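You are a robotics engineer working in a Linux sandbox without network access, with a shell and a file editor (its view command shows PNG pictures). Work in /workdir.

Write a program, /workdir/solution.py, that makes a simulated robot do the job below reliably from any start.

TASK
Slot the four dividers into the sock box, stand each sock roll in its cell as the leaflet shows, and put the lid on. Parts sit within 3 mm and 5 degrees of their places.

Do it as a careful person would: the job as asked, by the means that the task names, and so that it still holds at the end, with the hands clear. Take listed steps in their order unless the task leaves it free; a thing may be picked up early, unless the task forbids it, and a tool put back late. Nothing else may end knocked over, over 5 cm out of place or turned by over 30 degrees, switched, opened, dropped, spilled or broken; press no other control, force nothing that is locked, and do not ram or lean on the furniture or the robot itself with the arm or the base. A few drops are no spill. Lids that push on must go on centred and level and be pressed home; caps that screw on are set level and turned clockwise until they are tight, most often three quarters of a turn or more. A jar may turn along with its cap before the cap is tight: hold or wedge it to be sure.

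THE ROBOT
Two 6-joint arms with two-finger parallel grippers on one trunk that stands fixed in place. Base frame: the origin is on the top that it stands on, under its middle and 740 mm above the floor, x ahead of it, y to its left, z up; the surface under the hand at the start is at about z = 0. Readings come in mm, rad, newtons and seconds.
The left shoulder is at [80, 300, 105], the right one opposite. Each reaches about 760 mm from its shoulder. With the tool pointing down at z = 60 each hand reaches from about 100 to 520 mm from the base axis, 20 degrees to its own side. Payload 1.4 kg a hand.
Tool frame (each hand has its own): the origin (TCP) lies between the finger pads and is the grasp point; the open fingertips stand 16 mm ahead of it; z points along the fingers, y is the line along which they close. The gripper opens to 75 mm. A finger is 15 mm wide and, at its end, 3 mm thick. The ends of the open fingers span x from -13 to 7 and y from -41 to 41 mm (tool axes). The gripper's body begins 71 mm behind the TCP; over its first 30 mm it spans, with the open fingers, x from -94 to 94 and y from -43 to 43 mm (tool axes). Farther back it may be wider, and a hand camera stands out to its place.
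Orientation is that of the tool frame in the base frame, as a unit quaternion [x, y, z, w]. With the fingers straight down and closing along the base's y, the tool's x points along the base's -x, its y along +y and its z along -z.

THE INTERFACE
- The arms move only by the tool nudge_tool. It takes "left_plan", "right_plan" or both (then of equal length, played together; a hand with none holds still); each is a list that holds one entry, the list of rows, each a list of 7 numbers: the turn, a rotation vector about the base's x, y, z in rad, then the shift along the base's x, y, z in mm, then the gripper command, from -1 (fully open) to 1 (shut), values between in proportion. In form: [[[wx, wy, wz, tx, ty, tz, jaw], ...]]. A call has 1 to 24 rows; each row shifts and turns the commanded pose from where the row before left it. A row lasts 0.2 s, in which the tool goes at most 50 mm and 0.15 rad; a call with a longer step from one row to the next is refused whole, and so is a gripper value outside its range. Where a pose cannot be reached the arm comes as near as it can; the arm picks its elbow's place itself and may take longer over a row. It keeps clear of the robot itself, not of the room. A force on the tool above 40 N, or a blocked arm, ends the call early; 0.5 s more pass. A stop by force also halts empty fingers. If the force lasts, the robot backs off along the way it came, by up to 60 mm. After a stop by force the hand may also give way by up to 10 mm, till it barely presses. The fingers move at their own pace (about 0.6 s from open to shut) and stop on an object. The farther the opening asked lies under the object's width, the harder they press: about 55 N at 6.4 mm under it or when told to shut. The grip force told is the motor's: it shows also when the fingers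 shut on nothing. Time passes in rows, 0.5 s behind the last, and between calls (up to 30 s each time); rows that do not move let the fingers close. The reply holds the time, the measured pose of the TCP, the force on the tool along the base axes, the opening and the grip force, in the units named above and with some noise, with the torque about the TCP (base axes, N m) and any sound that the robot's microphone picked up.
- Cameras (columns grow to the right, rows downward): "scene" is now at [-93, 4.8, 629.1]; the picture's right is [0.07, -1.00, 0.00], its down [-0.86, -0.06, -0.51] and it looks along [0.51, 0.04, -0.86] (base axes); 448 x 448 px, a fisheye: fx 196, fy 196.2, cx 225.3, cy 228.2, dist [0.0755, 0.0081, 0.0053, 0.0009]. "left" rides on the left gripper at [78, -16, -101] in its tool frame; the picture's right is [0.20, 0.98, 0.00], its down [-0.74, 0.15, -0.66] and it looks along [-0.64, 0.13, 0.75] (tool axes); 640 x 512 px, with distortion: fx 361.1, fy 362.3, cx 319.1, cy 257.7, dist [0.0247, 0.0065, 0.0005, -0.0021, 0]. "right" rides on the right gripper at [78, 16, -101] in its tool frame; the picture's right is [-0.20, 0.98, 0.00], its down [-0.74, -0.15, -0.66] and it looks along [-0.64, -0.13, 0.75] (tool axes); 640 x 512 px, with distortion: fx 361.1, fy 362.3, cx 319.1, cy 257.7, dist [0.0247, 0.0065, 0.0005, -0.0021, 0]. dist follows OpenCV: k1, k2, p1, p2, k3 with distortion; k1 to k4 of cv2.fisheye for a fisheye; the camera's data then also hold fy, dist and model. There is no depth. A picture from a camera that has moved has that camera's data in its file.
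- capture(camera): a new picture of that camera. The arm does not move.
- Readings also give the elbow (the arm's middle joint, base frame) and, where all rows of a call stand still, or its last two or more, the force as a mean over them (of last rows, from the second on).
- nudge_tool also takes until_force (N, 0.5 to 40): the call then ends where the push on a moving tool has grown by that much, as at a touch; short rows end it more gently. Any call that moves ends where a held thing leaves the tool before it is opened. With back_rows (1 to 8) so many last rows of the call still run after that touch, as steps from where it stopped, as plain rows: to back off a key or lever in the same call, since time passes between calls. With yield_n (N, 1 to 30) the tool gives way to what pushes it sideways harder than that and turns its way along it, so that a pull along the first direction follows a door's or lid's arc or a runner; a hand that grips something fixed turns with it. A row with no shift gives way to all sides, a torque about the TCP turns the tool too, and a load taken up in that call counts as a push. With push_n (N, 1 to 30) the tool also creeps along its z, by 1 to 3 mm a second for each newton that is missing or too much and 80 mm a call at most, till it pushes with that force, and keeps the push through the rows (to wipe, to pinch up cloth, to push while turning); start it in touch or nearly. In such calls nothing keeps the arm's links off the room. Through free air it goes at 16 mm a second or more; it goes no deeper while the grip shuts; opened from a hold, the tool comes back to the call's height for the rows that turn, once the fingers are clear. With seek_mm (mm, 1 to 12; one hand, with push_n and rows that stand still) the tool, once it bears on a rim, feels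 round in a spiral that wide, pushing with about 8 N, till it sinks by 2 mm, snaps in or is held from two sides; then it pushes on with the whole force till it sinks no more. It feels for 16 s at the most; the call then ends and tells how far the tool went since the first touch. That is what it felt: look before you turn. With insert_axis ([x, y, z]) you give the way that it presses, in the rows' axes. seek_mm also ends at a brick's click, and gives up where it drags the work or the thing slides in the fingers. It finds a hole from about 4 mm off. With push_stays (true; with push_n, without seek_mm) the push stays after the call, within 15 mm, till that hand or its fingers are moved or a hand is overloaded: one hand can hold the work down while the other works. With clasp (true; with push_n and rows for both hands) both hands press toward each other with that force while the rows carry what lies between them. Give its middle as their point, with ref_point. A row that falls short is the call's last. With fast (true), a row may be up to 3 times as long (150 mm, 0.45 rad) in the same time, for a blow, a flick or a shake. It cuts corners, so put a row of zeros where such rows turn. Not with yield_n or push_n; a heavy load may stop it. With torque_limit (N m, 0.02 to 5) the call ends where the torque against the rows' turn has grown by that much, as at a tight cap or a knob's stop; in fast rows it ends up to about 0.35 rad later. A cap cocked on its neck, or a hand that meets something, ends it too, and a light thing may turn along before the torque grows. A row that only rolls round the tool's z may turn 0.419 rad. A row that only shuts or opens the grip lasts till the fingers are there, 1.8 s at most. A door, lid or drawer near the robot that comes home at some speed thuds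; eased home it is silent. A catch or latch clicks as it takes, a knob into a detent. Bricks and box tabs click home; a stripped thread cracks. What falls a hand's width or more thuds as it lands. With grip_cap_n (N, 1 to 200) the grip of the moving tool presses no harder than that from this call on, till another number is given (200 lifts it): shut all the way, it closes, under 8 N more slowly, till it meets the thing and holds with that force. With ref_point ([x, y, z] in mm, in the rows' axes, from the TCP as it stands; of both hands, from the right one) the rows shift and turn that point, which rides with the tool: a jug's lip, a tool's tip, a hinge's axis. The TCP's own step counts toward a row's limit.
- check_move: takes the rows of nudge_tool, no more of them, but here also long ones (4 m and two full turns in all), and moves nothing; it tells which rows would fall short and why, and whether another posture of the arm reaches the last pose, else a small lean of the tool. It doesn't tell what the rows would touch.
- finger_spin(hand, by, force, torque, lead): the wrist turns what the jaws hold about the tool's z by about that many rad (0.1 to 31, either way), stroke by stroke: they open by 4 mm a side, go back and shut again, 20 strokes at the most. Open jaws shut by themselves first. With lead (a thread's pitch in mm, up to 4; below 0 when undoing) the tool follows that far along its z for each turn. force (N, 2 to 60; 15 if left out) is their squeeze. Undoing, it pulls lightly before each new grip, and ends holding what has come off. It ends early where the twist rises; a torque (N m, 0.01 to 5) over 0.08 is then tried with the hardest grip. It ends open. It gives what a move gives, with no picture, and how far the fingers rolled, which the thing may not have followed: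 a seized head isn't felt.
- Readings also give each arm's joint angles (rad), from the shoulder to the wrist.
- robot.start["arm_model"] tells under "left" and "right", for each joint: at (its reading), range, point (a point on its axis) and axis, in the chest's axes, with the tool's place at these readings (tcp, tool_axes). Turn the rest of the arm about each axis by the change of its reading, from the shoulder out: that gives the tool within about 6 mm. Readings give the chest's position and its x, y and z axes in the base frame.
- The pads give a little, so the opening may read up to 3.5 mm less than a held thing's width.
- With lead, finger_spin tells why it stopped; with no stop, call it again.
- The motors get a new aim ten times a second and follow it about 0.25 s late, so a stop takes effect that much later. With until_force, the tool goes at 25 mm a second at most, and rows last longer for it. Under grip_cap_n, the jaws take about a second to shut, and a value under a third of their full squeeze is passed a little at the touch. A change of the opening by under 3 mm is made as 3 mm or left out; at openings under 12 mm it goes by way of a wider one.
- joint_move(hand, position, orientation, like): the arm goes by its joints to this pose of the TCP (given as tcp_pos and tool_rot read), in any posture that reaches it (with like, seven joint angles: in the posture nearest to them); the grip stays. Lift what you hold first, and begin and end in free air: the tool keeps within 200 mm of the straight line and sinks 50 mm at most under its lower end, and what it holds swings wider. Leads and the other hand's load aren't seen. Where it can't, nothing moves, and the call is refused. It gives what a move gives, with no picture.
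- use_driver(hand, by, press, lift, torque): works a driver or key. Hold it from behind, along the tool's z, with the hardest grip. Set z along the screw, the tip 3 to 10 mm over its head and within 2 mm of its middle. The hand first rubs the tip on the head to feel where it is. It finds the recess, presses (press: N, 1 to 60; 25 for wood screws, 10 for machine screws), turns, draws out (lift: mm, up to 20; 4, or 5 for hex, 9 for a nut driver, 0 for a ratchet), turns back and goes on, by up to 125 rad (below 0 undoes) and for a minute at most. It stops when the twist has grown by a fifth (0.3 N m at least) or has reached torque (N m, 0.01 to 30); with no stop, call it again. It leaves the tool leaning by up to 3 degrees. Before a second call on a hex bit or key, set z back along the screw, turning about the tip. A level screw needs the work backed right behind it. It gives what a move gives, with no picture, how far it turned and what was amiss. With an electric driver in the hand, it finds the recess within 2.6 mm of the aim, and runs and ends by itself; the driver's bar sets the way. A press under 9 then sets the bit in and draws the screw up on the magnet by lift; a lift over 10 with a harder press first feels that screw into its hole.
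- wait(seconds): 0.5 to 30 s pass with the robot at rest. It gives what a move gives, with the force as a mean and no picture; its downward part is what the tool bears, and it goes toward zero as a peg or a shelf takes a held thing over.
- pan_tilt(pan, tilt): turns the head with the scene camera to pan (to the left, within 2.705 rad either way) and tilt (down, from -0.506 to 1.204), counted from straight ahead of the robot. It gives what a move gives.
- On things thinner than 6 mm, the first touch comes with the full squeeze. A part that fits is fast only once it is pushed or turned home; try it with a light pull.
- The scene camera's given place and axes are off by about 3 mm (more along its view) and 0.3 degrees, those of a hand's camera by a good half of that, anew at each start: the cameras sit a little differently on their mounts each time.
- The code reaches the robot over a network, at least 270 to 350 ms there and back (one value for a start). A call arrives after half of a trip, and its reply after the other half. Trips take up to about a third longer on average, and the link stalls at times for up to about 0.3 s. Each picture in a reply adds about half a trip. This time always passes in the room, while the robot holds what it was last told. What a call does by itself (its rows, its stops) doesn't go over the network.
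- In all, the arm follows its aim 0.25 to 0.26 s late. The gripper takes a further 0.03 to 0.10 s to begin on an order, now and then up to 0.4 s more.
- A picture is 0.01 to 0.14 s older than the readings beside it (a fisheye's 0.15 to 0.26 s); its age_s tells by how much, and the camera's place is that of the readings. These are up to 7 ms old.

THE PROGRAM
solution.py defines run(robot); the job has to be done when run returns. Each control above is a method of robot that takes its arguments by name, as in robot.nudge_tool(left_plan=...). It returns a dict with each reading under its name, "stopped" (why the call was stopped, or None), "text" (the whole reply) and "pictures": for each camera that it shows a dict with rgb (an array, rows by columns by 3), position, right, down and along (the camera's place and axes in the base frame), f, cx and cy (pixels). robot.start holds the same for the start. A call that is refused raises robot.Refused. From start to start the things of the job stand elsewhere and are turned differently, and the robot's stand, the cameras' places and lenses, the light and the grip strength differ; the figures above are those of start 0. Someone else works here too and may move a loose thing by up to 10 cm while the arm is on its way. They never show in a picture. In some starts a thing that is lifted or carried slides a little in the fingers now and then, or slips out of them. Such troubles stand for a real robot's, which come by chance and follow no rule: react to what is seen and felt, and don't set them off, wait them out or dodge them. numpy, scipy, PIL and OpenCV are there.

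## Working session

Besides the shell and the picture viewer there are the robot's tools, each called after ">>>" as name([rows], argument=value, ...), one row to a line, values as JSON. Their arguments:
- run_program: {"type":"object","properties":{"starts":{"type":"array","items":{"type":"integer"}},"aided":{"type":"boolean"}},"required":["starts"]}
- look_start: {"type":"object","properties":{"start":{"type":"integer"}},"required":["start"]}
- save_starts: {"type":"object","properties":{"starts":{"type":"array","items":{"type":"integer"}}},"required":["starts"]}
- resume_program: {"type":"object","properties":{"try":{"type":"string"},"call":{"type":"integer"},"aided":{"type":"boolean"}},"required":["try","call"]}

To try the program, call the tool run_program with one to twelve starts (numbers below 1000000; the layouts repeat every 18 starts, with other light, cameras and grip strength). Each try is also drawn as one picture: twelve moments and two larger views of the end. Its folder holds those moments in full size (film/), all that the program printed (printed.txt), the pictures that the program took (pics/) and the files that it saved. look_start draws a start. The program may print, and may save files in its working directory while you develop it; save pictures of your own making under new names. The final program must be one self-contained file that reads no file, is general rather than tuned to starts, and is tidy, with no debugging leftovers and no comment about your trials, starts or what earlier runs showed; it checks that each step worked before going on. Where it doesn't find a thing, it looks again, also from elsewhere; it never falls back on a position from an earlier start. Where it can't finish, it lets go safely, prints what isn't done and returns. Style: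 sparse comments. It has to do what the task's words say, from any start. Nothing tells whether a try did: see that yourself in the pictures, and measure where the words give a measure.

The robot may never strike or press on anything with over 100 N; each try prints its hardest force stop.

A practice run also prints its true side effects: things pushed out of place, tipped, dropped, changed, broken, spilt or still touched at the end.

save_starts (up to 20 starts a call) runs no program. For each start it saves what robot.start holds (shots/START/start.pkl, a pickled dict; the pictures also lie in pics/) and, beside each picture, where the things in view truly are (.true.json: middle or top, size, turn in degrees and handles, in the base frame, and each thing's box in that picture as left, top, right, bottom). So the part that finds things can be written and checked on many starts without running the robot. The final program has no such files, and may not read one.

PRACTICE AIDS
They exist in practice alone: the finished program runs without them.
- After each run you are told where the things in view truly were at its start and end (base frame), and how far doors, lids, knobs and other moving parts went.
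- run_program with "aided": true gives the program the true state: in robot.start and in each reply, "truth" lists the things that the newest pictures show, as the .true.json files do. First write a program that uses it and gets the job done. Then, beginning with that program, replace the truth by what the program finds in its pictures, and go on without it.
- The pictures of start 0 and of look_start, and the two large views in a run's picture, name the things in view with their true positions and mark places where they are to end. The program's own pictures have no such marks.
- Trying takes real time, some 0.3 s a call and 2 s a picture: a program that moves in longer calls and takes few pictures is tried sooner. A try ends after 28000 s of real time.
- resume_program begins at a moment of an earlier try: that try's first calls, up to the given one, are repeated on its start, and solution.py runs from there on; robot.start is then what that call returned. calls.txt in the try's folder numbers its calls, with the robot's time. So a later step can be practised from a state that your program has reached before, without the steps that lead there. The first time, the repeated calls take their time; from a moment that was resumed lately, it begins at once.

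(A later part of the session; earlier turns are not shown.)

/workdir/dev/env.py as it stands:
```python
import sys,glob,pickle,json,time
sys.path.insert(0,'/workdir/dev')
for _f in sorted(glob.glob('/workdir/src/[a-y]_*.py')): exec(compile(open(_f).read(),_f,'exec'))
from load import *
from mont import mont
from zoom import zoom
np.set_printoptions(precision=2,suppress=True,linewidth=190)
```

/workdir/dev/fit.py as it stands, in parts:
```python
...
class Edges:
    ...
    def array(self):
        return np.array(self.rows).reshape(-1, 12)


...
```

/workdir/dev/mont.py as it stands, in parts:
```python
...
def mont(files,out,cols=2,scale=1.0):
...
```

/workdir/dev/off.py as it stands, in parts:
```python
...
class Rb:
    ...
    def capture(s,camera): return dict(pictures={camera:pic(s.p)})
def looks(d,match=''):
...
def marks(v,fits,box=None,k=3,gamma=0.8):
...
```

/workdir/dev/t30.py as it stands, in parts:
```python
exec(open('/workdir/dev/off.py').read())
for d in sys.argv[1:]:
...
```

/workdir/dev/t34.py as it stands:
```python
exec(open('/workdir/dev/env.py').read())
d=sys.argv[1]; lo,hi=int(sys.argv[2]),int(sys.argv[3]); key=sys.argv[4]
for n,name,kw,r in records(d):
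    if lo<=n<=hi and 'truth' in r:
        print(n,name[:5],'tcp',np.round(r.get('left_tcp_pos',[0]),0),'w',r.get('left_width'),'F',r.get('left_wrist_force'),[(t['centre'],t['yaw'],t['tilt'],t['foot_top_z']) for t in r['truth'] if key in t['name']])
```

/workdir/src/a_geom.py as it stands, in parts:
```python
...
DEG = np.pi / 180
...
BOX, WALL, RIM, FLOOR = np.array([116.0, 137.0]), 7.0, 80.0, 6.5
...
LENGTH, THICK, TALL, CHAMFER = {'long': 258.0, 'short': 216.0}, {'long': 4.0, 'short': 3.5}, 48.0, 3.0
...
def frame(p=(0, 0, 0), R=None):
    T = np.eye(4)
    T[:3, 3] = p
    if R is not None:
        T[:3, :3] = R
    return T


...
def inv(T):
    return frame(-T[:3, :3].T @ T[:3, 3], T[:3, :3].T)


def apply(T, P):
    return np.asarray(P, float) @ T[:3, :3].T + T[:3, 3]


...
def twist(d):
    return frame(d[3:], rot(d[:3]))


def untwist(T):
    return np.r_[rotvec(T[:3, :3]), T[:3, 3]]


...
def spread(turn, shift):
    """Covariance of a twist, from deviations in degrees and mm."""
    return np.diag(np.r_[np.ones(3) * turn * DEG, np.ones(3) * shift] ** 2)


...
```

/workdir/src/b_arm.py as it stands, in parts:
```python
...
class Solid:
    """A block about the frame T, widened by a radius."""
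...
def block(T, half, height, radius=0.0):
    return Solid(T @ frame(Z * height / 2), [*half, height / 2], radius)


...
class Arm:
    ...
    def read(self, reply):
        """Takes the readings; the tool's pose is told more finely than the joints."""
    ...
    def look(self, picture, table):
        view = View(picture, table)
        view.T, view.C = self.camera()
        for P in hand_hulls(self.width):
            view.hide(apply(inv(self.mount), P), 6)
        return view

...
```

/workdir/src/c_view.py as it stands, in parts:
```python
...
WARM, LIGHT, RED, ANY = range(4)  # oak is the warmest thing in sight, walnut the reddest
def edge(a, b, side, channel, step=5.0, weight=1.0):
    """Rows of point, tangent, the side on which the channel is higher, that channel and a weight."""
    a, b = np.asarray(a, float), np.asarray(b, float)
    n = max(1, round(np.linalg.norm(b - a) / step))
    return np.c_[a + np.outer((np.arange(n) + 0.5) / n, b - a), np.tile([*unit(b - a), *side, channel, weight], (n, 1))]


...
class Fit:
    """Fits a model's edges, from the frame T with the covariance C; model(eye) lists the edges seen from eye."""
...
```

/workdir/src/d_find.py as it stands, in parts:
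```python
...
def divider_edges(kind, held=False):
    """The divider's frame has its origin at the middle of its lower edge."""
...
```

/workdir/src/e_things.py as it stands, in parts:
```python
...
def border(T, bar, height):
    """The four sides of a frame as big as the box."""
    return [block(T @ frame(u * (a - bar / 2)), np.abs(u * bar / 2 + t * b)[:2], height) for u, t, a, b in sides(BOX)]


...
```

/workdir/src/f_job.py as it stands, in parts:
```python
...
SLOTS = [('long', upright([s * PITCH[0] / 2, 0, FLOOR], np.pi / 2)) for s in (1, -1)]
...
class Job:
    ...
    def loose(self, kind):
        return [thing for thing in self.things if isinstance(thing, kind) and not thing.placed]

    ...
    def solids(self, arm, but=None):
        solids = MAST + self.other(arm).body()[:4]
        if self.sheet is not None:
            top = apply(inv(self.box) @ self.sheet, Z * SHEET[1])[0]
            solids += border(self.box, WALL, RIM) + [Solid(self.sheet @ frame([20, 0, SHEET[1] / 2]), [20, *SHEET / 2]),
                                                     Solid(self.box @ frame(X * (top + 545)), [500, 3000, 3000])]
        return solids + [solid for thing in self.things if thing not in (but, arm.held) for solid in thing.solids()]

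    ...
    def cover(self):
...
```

View /tmp/m.png

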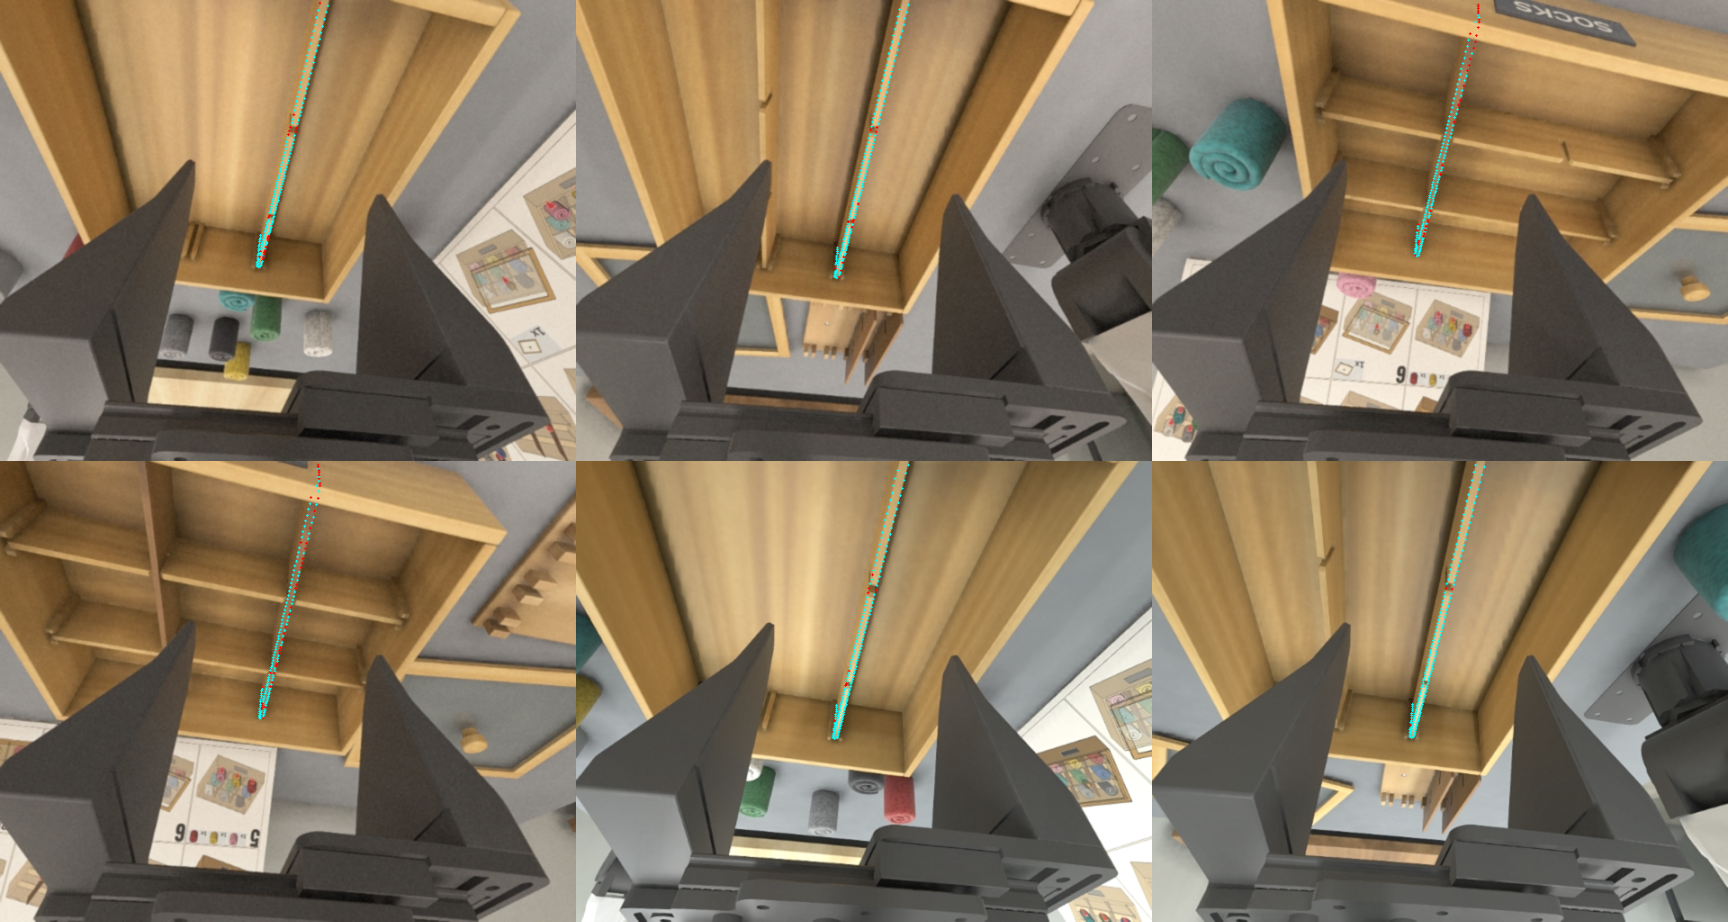

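```bash
cd /workdir && cat > dev/t39.py <<'E'
exec(open('/workdir/dev/off.py').read())
ims=[]
def seated_edges(kind):
    x,y=LENGTH[kind]/2-12,THICK[kind]/2
    def model(eye):
        t=Y*np.sign(eye[1]); a,b=Z*TALL-X*x,Z*TALL+X*x
        return np.r_[edge(a+t*y,b+t*y,-t,LIGHT,3),edge(a-t*y,b-t*y,t,LIGHT if kind=='long' else RED,3)]
    return model
for d in ('runs/020_start27','runs/020_start25'):
  for n,tag,job,arm in looks(d,''):
    if arm.held or n>330 or arm.name!='left' or not any(t.placed for t in job.things): continue
    v=job.look(arm); th=[t for t in job.things if t.placed and isinstance(t,Divider)]
    if not v.box.good: continue
    v.cover([block(job.box@frame(Z*TALL),b.half[:2],RIM-TALL) if 0 else Solid(b.T@frame(Z*27),[*b.half[:2],13]) for b in border(job.box,WALL,RIM)]+[s for t in job.things if isinstance(t,Roll) and t.placed for s in t.solids()])
    fs=[]
    for kind,place in SLOTS[:len(th)]:
      T=job.box@place; eye=apply(inv(T),v.T[:3,3])
      if abs(eye[1])<45: continue
      o=[]
      for model in (divider_edges(kind),seated_edges(kind)):
       for off in ([0,0,0,0,0,0],[0,1.5*DEG,0,0,0,4]):
        f=Fit(v,model,T@twist(np.array(off,float)),spread([0.1,2,0.1],[0.3,0.3,5]),25)
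        ends=apply(inv(T)@f.T,[[s*LENGTH[kind]/2,0,TALL] for s in (1,-1)])[:,2]-TALL
        o.append('%3d %.2f %5.1f %5.1f |'%(f.hits,f.share,*ends))
      fs.append(f); print(n,'%-5s'%kind,'eye %4.0f %4.0f %4.0f'%tuple(eye),*o)
    if fs: ims.append(marks(v,fs,None,1))
mont(ims[:6],'/tmp/m.png',3,0.9)
E
python3 dev/t39.py
```

```text
112 long  eye -150   49  251  61 0.90  -2.1  -3.1 |  61 0.90  -2.4  -2.6 |  55 0.93  -2.0  -2.8 |  54 0.92  -2.1  -2.3 |
156 long  eye  -68  205  237  88 0.68  -0.1   0.2 |  88 0.68  -0.1   0.2 | 108 0.99  -0.0   0.3 | 107 0.98  -0.0   0.3 |
156 long  eye  -68  131  237 160 0.82   0.4   0.8 | 162 0.83   0.4   0.8 | 151 0.97   0.4   0.7 | 151 0.97   0.4   0.8 |
196 long  eye   22  205  238 119 0.79   0.1   0.4 | 116 0.77   0.1   0.4 | 122 0.97   0.1   0.4 | 122 0.97   0.1   0.5 |
196 long  eye   22  131  238 166 0.85   0.7   0.9 | 164 0.84   0.7   1.0 | 150 0.96   0.6   0.9 | 150 0.96   0.6   0.9 |
196 short eye -168   66  238  57 0.77  -1.7  -2.8 |  56 0.76  -1.7  -2.5 |  57 0.77  -1.6  -2.8 |  57 0.77  -1.7  -2.5 |
200 long  eye  -73  289  246  39 0.75   0.1   0.3 |  39 0.75  -0.1   0.4 |  35 1.00  -0.1   0.3 |  36 1.00  -0.1   0.3 |
200 long  eye  -73  215  246  47 0.71   0.2   0.4 |  47 0.71   0.0   0.4 |  47 0.98   0.1   0.4 |  46 0.96   0.1   0.4 |
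200 short eye -252 -117  246   0 0.00   0.0   0.0 |   0 0.00   1.2   6.8 |   0 0.00   0.0   0.0 |   0 0.00   1.2   6.8 |
225 long  eye   20  115  247 117 0.83   0.6   1.3 | 116 0.82   0.6   1.4 | 114 0.93   0.7   1.2 | 115 0.94   0.7   1.3 |
225 short eye  -78   64  247  62 0.79  -1.8  -2.8 |  62 0.78  -2.1  -1.0 |  49 0.86  -2.4  -3.5 |  49 0.86  -2.5  -2.3 |
250 long  eye   21  115  246 114 0.83   1.0   1.0 | 115 0.83   1.0   1.1 | 111 0.93   1.1   0.9 | 113 0.94   1.1   1.0 |
250 short eye  -78   65  246  59 0.76  -0.4  -3.3 |  58 0.74  -0.5  -1.8 |  42 0.72  -1.2  -4.0 |  40 0.69  -1.4  -2.6 |
273 long  eye   20  116  246 112 0.81   1.0   0.7 | 110 0.80   1.0   0.8 | 113 0.95   1.1   0.7 | 113 0.95   1.1   0.7 |
273 short eye  -79   64  246  61 0.78  -0.3  -2.1 |  66 0.85  -0.7  -0.4 |  45 0.78  -1.2  -0.1 |  50 0.86  -1.2  -0.3 |
297 long  eye   20  116  246 114 0.81   0.9   0.7 | 112 0.80   0.9   0.8 | 115 0.95   0.9   0.7 | 114 0.94   0.9   0.7 |
297 short eye  -79   64  246  65 0.82  -1.3  -2.4 |  65 0.82  -1.2  -1.9 |  47 0.80  -1.4  -2.8 |  49 0.83  -1.4  -2.2 |
325 long  eye  -16  122  247 101 0.71   0.7   0.7 | 103 0.72   0.8   0.8 |  99 0.97   0.9   0.8 |  99 0.97   0.9   0.8 |
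325 long  eye  -16   48  247  54 0.79   3.0   2.8 |  55 0.81   3.0   3.5 |  49 0.98   2.7   1.8 |  49 0.98   2.6   2.5 |
325 short eye  -85  -60  247  81 0.81   3.4   0.5 |  79 0.79   3.4   0.9 |  70 0.85   3.7   1.0 |  70 0.85   3.8   1.2 |
108 long  eye -152   52  219  58 0.95  -1.8  -0.8 |  58 0.95  -1.8  -0.5 |  57 0.93  -2.1  -0.9 |  57 0.93  -2.2  -0.6 |
145 long  eye  -67  203  236  94 0.74   0.2   0.3 |  94 0.74   0.2   0.4 | 101 0.94   0.2   0.3 | 101 0.94   0.2   0.3 |
145 long  eye  -67  129  236 165 0.85   0.6   0.7 | 165 0.85   0.6   0.7 | 151 0.97   0.6   0.7 | 151 0.97   0.6   0.7 |
184 long  eye   20  204  236 131 0.89   0.4   0.2 | 130 0.89   0.4   0.2 | 123 0.97   0.3   0.2 | 122 0.97   0.3   0.2 |
184 long  eye   20  130  236 164 0.83   0.7   0.6 | 164 0.83   0.7   0.7 | 148 0.95   0.6   0.6 | 148 0.95   0.6   0.7 |
184 short eye -167   64  236  63 0.85  -2.2  -3.7 |  52 0.70  -2.4  -3.3 |  55 0.74  -2.1  -4.0 |  50 0.68  -2.2  -3.5 |
186 long  eye -117  214  248  53 0.98   0.5   0.3 |  53 0.98   0.4   0.3 |  48 1.00   0.4   0.2 |  48 1.00   0.4   0.3 |
186 long  eye -117  140  248  52 0.93   1.1   0.5 |  52 0.93   1.1   0.6 |  46 0.92   0.9   0.6 |  46 0.92   0.8   0.6 |
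186 short eye -177  -73  248  26 0.68   3.7   2.9 |  26 0.68   3.7   3.1 |  26 1.00   3.8   2.9 |  26 1.00   3.7   3.2 |
186 short eye -177 -161  248   0 0.00   0.0   0.0 |   0 0.00   1.2   6.8 |   0 0.00   0.0   0.0 |   0 0.00   1.2   6.8 |
188 long  eye  -35  322  247   0 0.00   0.0   0.0 |   0 0.00   0.6   7.4 |   0 0.00   0.0   0.0 |   0 0.00   0.6   7.4 |
188 long  eye  -35  248  247   9 0.50   0.0   0.0 |  10 0.56  -0.4   0.1 |   0 0.00   0.0   0.0 |   0 0.00   0.6   7.4 |
188 short eye -285  -79  247   0 0.00   0.0   0.0 |   0 0.00   1.2   6.8 |   0 0.00   0.0   0.0 |   0 0.00   1.2   6.8 |
192 long  eye  -62 -113  143   0 0.00   0.0   0.0 |   0 0.00   0.6   7.4 |   0 0.00   0.0   0.0 |   0 0.00   0.6   7.4 |
192 short eye   76 -106  143   0 0.00   0.0   0.0 |   0 0.00   1.2   6.8 |   0 0.00   0.0   0.0 |   0 0.00   1.2   6.8 |
216 long  eye   22  117  246 122 0.87   0.7   1.0 | 122 0.87   0.7   1.0 | 115 0.94   0.7   0.9 | 115 0.94   0.7   1.0 |
216 short eye  -80   66  246  60 0.73  -4.4  -3.4 |  58 0.71  -4.7  -1.5 |  51 0.85  -5.1  -1.6 |  49 0.82  -5.2  -1.0 |
239 long  eye  -14  121  245 107 0.75   0.8   0.9 | 105 0.74   0.8   0.9 |  95 0.93   0.8   0.9 |  94 0.93   0.8   0.9 |
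239 long  eye  -14   47  245  46 0.81   2.2   1.7 |  44 0.77   2.1   3.0 |  40 0.98   2.1   1.3 |  41 0.98   2.1   2.2 |
239 short eye  -84  -58  245  97 0.95   2.5  -1.0 |  98 0.96   2.4  -0.5 |  79 0.95   3.6   0.3 |  79 0.95   3.5   0.9 |
266 long  eye  -15  122  246 108 0.76   1.0   0.7 | 108 0.76   1.0   0.8 |  96 0.95   1.0   0.7 |  96 0.95   1.0   0.8 |
266 long  eye  -15   48  246  49 0.78   2.4   1.5 |  50 0.79   2.3   2.4 |  45 0.96   2.3   1.1 |  45 0.96   2.2   2.1 |
266 short eye  -85  -59  246  96 0.95   2.1  -0.4 |  98 0.97   2.0   0.4 |  82 0.98   3.2   1.1 |  81 0.98   3.1   1.6 |
268 long  eye -116  213  145  20 0.62  -0.4   0.2 |  21 0.66  -0.8   0.2 |  14 1.00  -0.5   0.2 |  14 1.00  -0.9   0.2 |
268 long  eye -116  139  145  19 0.59  -1.0   0.2 |  19 0.61  -1.1   0.2 |  12 1.00  -0.4   0.2 |  12 1.00  -0.7   0.2 |
268 short eye -176  -72  145   0 0.00   0.0   0.0 |   0 0.00   1.2   6.8 |   0 0.00   0.0   0.0 |   0 0.00   1.2   6.8 |
268 short eye -176 -160  145   0 0.00   0.0   0.0 |   0 0.00   1.2   6.8 |   0 0.00   0.0   0.0 |   0 0.00   1.2   6.8 |
290 long  eye  -49  120  246  81 0.84   0.9   0.8 |  82 0.85   0.9   0.9 |  69 0.96   0.8   0.8 |  70 0.97   0.8   0.9 |
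290 long  eye  -49   46  246   0 0.00   0.0   0.0 |   0 0.00   0.6   7.4 |   0 0.00   0.0   0.0 |   0 0.00   0.6   7.4 |
290 short eye  -83  -93  246  62 0.86   1.9  -0.6 |  67 0.93   1.9  -0.3 |  58 0.95   2.1  -0.3 |  57 0.93   2.1  -0.1 |
311 long  eye  -50  121  246  79 0.82   0.9   0.7 |  80 0.83   0.9   0.8 |  70 0.97   0.9   0.6 |  70 0.97   0.9   0.7 |
311 long  eye  -50   47  246   0 0.00   0.0   0.0 |   0 0.00   0.6   7.4 |   0 0.00   0.0   0.0 |   0 0.00   0.6   7.4 |
311 short eye  -84  -94  246  65 0.88   1.7  -0.5 |  65 0.88   1.7  -0.2 |  58 0.95   1.8  -0.1 |  59 0.97   1.8   0.4 |
```

```bash
cd /workdir && cat > dev/t40.py <<'E'
exec(open('/workdir/dev/off.py').read())
ims=[]
for n,tag,job,arm in looks('runs/020_start27','cover'):
    if n==725: b0=arm.bias.copy()
    if n>=725:
        arm.bias=b0.copy()
        v=arm.look(job.robot.capture(camera='left')['pictures']['left'],np.median(job.samples['left'],0))
        T=job.box@frame(Z*75)
        for off in ([0]*6,[0,0.02,0,3,3,4]):
            f=Fit(v,lid_edges,T@twist(np.array(off,float)),spread([1.5,1.5,1.5],[4,4,4]),30)
            print(n,f.hits,'%.2f'%f.share,untwist(inv(T)@f.T)/([DEG]*3+[1]*3),np.sqrt(np.diag(f.C))/([DEG]*3+[1]*3),np.sqrt(np.diag(v.C))/([DEG]*3+[1]*3))
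        ims.append(marks(v,[f],(0,0,640,400),1.5))
    elif n==693:
        v=job.look(arm); lid=job.loose(Lid)[0]; f=Fit(v,lid_edges,lid.T,spread([.4,.4,2],[8,8,3]),40); ims.append(marks(v,[f],(200,150,520,350),3,1.0)); ims.append(marks(v,[],(200,150,520,350),3,1.0))
mont(ims,'/tmp/m.png',2,0.9)
E
python3 dev/t40.py; python3 dev/t34.py runs/020_start27 689 729 lid | cut -c1-170
```

```text
725 245 0.92 [-0.19 -0.02 -0.28  0.43 -0.89 -0.07] [0.13 0.05 0.06 0.08 0.16 0.09] [0.22 0.2  0.17 0.41 0.32 0.7 ]
725 245 0.92 [-0.19 -0.02 -0.28  0.43 -0.89 -0.06] [0.13 0.05 0.06 0.08 0.16 0.09] [0.22 0.2  0.17 0.41 0.32 0.7 ]
727 256 0.94 [-0.12  0.02 -0.06  0.46 -0.   -0.12] [0.06 0.07 0.05 0.07 0.05 0.13] [0.22 0.18 0.22 0.67 0.5  0.73]
727 256 0.94 [-0.11  0.02 -0.06  0.47 -0.   -0.11] [0.06 0.07 0.05 0.07 0.05 0.13] [0.22 0.18 0.22 0.67 0.5  0.73]
689 captu tcp [0] w None F None [([459.0, 595.0, 18.0], -83.0, 0, [0.0, 35.0])]
690 nudge tcp [380. 532. 194.] w 75.1 F [-5.1, -3.7, -3.5] [([459.0, 595.0, 18.0], -83.0, 0, [0.0, 35.0])]
691 captu tcp [0] w None F None [([459.0, 595.0, 18.0], -83.0, 0, [0.0, 35.0])]
692 nudge tcp [437. 585. 102.] w 75.1 F [-9.7, -6.7, -3.3] [([459.0, 595.0, 18.0], -83.0, 0, [0.0, 35.0])]
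693 captu tcp [0] w None F None [([459.0, 595.0, 18.0], -83.0, 0, [0.0, 35.0])]
694 nudge tcp [437. 585. 102.] w 75.1 F [-0.3, -0.6, 0.1] [([459.0, 595.0, 18.0], -83.0, 0, [0.0, 35.0])]
695 nudge tcp [437. 585. 102.] w 54.1 F [0.6, -0.3, -0.4] [([459.0, 595.0, 18.0], -83.0, 0, [0.0, 35.0])]
696 nudge tcp [450. 606.  73.] w 54.1 F [-9.5, -8.5, -3.3] [([459.0, 595.0, 18.0], -83.0, 0, [0.0, 35.0])]
697 nudge tcp [451. 605.  72.] w 54.1 F [0.6, 0.6, 2.6] [([459.0, 595.0, 18.0], -83.0, 0, [0.0, 35.0])]
698 nudge tcp [451. 606.  72.] w 54.1 F [-9.9, -7.8, -2.1] [([459.0, 595.0, 18.0], -83.0, 0, [0.0, 35.0])]
699 nudge tcp [451. 606.  39.] w 54.1 F [11.0, 9.1, 1.6] [([459.0, 595.0, 18.0], -83.0, 0, [0.0, 35.0])]
700 nudge tcp [451. 607.  40.] w 54.1 F [1.7, 1.8, -2.6] [([459.0, 595.0, 18.0], -83.0, 0, [0.0, 35.0])]
701 nudge tcp [451. 607.  40.] w 54.1 F [9.4, 7.0, 0.8] [([459.0, 595.0, 18.0], -83.0, 0, [0.0, 35.0])]
702 nudge tcp [451. 606.  41.] w 54.1 F [9.9, 8.7, 1.2] [([459.0, 595.0, 18.0], -83.0, 0, [0.0, 35.0])]
703 nudge tcp [452. 607.  41.] w 54.1 F [-6.9, -5.1, -3.0] [([459.0, 595.0, 18.0], -83.0, 0, [0.0, 35.0])]
704 nudge tcp [452. 607.  41.] w 26.9 F [7.9, 6.0, 4.2] [([458.0, 596.0, 18.0], -83.0, 0, [0.0, 35.0])]
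705 nudge tcp [438. 595. 139.] w 26.9 F [3.2, 1.2, -3.8] [([445.0, 587.0, 114.0], -83.0, 5, [81.0, 146.0])]
706 nudge tcp [316. 273. 149.] w 26.9 F [5.6, 0.6, 0.9] [([321.0, 280.0, 128.0], -90.0, 1, [109.0, 147.0])]
707 captu tcp [0] w None F None [([321.0, 280.0, 128.0], -90.0, 1, [109.0, 147.0])]
708 nudge tcp [319. 275. 142.] w 26.9 F [-1.4, -0.8, 1.0] [([325.0, 280.0, 121.0], -90.0, 0, [103.0, 139.0])]
709 nudge tcp [321. 274. 144.] w 26.9 F [1.6, -0.5, -5.0] [([326.0, 280.0, 123.0], -90.0, 0, [104.0, 141.0])]
710 nudge tcp [319. 273. 143.] w 26.9 F [4.7, -0.3, 0.7] [([325.0, 280.0, 122.0], -90.0, 0, [103.0, 140.0])]
711 nudge tcp [319. 274. 142.] w 26.9 F [-4.7, -0.1, -5.5] [([324.0, 280.0, 121.0], -90.0, 0, [102.0, 140.0])]
712 nudge tcp [320. 274. 142.] w 26.9 F [-4.7, -0.1, -6.1] [([325.0, 281.0, 121.0], -90.0, 0, [103.0, 140.0])]
713 nudge tcp [320. 274. 142.] w 26.9 F [4.6, 0.2, 0.5] [([325.0, 281.0, 121.0], -90.0, 0, [103.0, 139.0])]
714 captu tcp [0] w None F None [([325.0, 281.0, 121.0], -90.0, 0, [103.0, 139.0])]
715 nudge tcp [320. 274. 121.] w 26.9 F [3.8, -0.4, 0.4] [([326.0, 280.0, 100.0], -90.0, 0, [82.0, 118.0])]
716 nudge tcp [320. 274. 121.] w 26.9 F [5.4, -0.5, 1.0] [([325.0, 280.0, 100.0], -90.0, 0, [82.0, 117.0])]
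717 nudge tcp [320. 274. 121.] w 26.9 F [5.3, 0.4, -0.2] [([325.0, 280.0, 99.0], -90.0, 0, [82.0, 117.0])]
718 captu tcp [0] w None F None [([325.0, 280.0, 99.0], -90.0, 0, [82.0, 117.0])]
719 nudge tcp [320. 275. 112.] w 26.9 F [4.4, -0.8, 11.7] [([325.0, 280.0, 92.0], -90.0, 0, [74.0, 109.0])]
720 captu tcp [0] w None F None [([325.0, 280.0, 92.0], -90.0, 0, [74.0, 109.0])]
721 nudge tcp [320. 275. 112.] w 26.9 F [0.3, -1.0, 2.5] [([325.0, 280.0, 92.0], -90.0, 0, [74.0, 109.0])]
722 nudge tcp [320. 275. 113.] w 54.1 F [-0.2, 0.0, 0.2] [([325.0, 280.0, 92.0], -90.0, 0, [74.0, 109.0])]
723 nudge tcp [320. 274. 158.] w 54.1 F [-2.4, -0.2, -3.1] [([325.0, 280.0, 92.0], -90.0, 0, [74.0, 109.0])]
724 nudge tcp [238. 268. 222.] w 74.8 F [-0.3, 1.1, -3.4] [([325.0, 280.0, 92.0], -90.0, 0, [74.0, 109.0])]
725 captu tcp [0] w None F None [([325.0, 280.0, 92.0], -90.0, 0, [74.0, 109.0])]
726 nudge tcp [277. 338. 196.] w 74.8 F [-2.8, -2.0, -3.7] [([325.0, 280.0, 92.0], -90.0, 0, [74.0, 109.0])]
727 captu tcp [0] w None F None [([325.0, 280.0, 92.0], -90.0, 0, [74.0, 109.0])]
728 nudge tcp [-151.  662.  228.] w 74.8 F [4.2, -6.2, -3.8] [([325.0, 280.0, 92.0], -90.0, 0, [74.0, 109.0])]
729 nudge tcp [-186.  653.  230.] w 74.8 F [3.8, -7.1, -4.8] [([325.0, 280.0, 92.0], -90.0, 0, [74.0, 109.0])]
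```

```bash
cd /workdir && cat > dev/t41.py <<'E'
exec(open('/workdir/dev/off.py').read())
ims=[]
for n,tag,job,arm in looks('runs/020_start27',''):
    if n in (693,): 
        v=job.look(arm); ims.append(marks(v,[],(200,230,420,340),4,0.8)); ims.append(marks(v,[],(440,0,640,100),4,0.8)); print(v.T[:3,3])
    if n in (707,):
        v=job.look(arm); ims.append(marks(v,[],(400,200,620,310),4,0.8))
    if n in (727,):
        v=job.look(arm); ims.append(marks(v,[],(200,190,420,300),4,0.8))
mont(ims,'/tmp/m.png',2,1)
E
python3 dev/t41.py
```

```text
[399.79 500.45 179.27]
```

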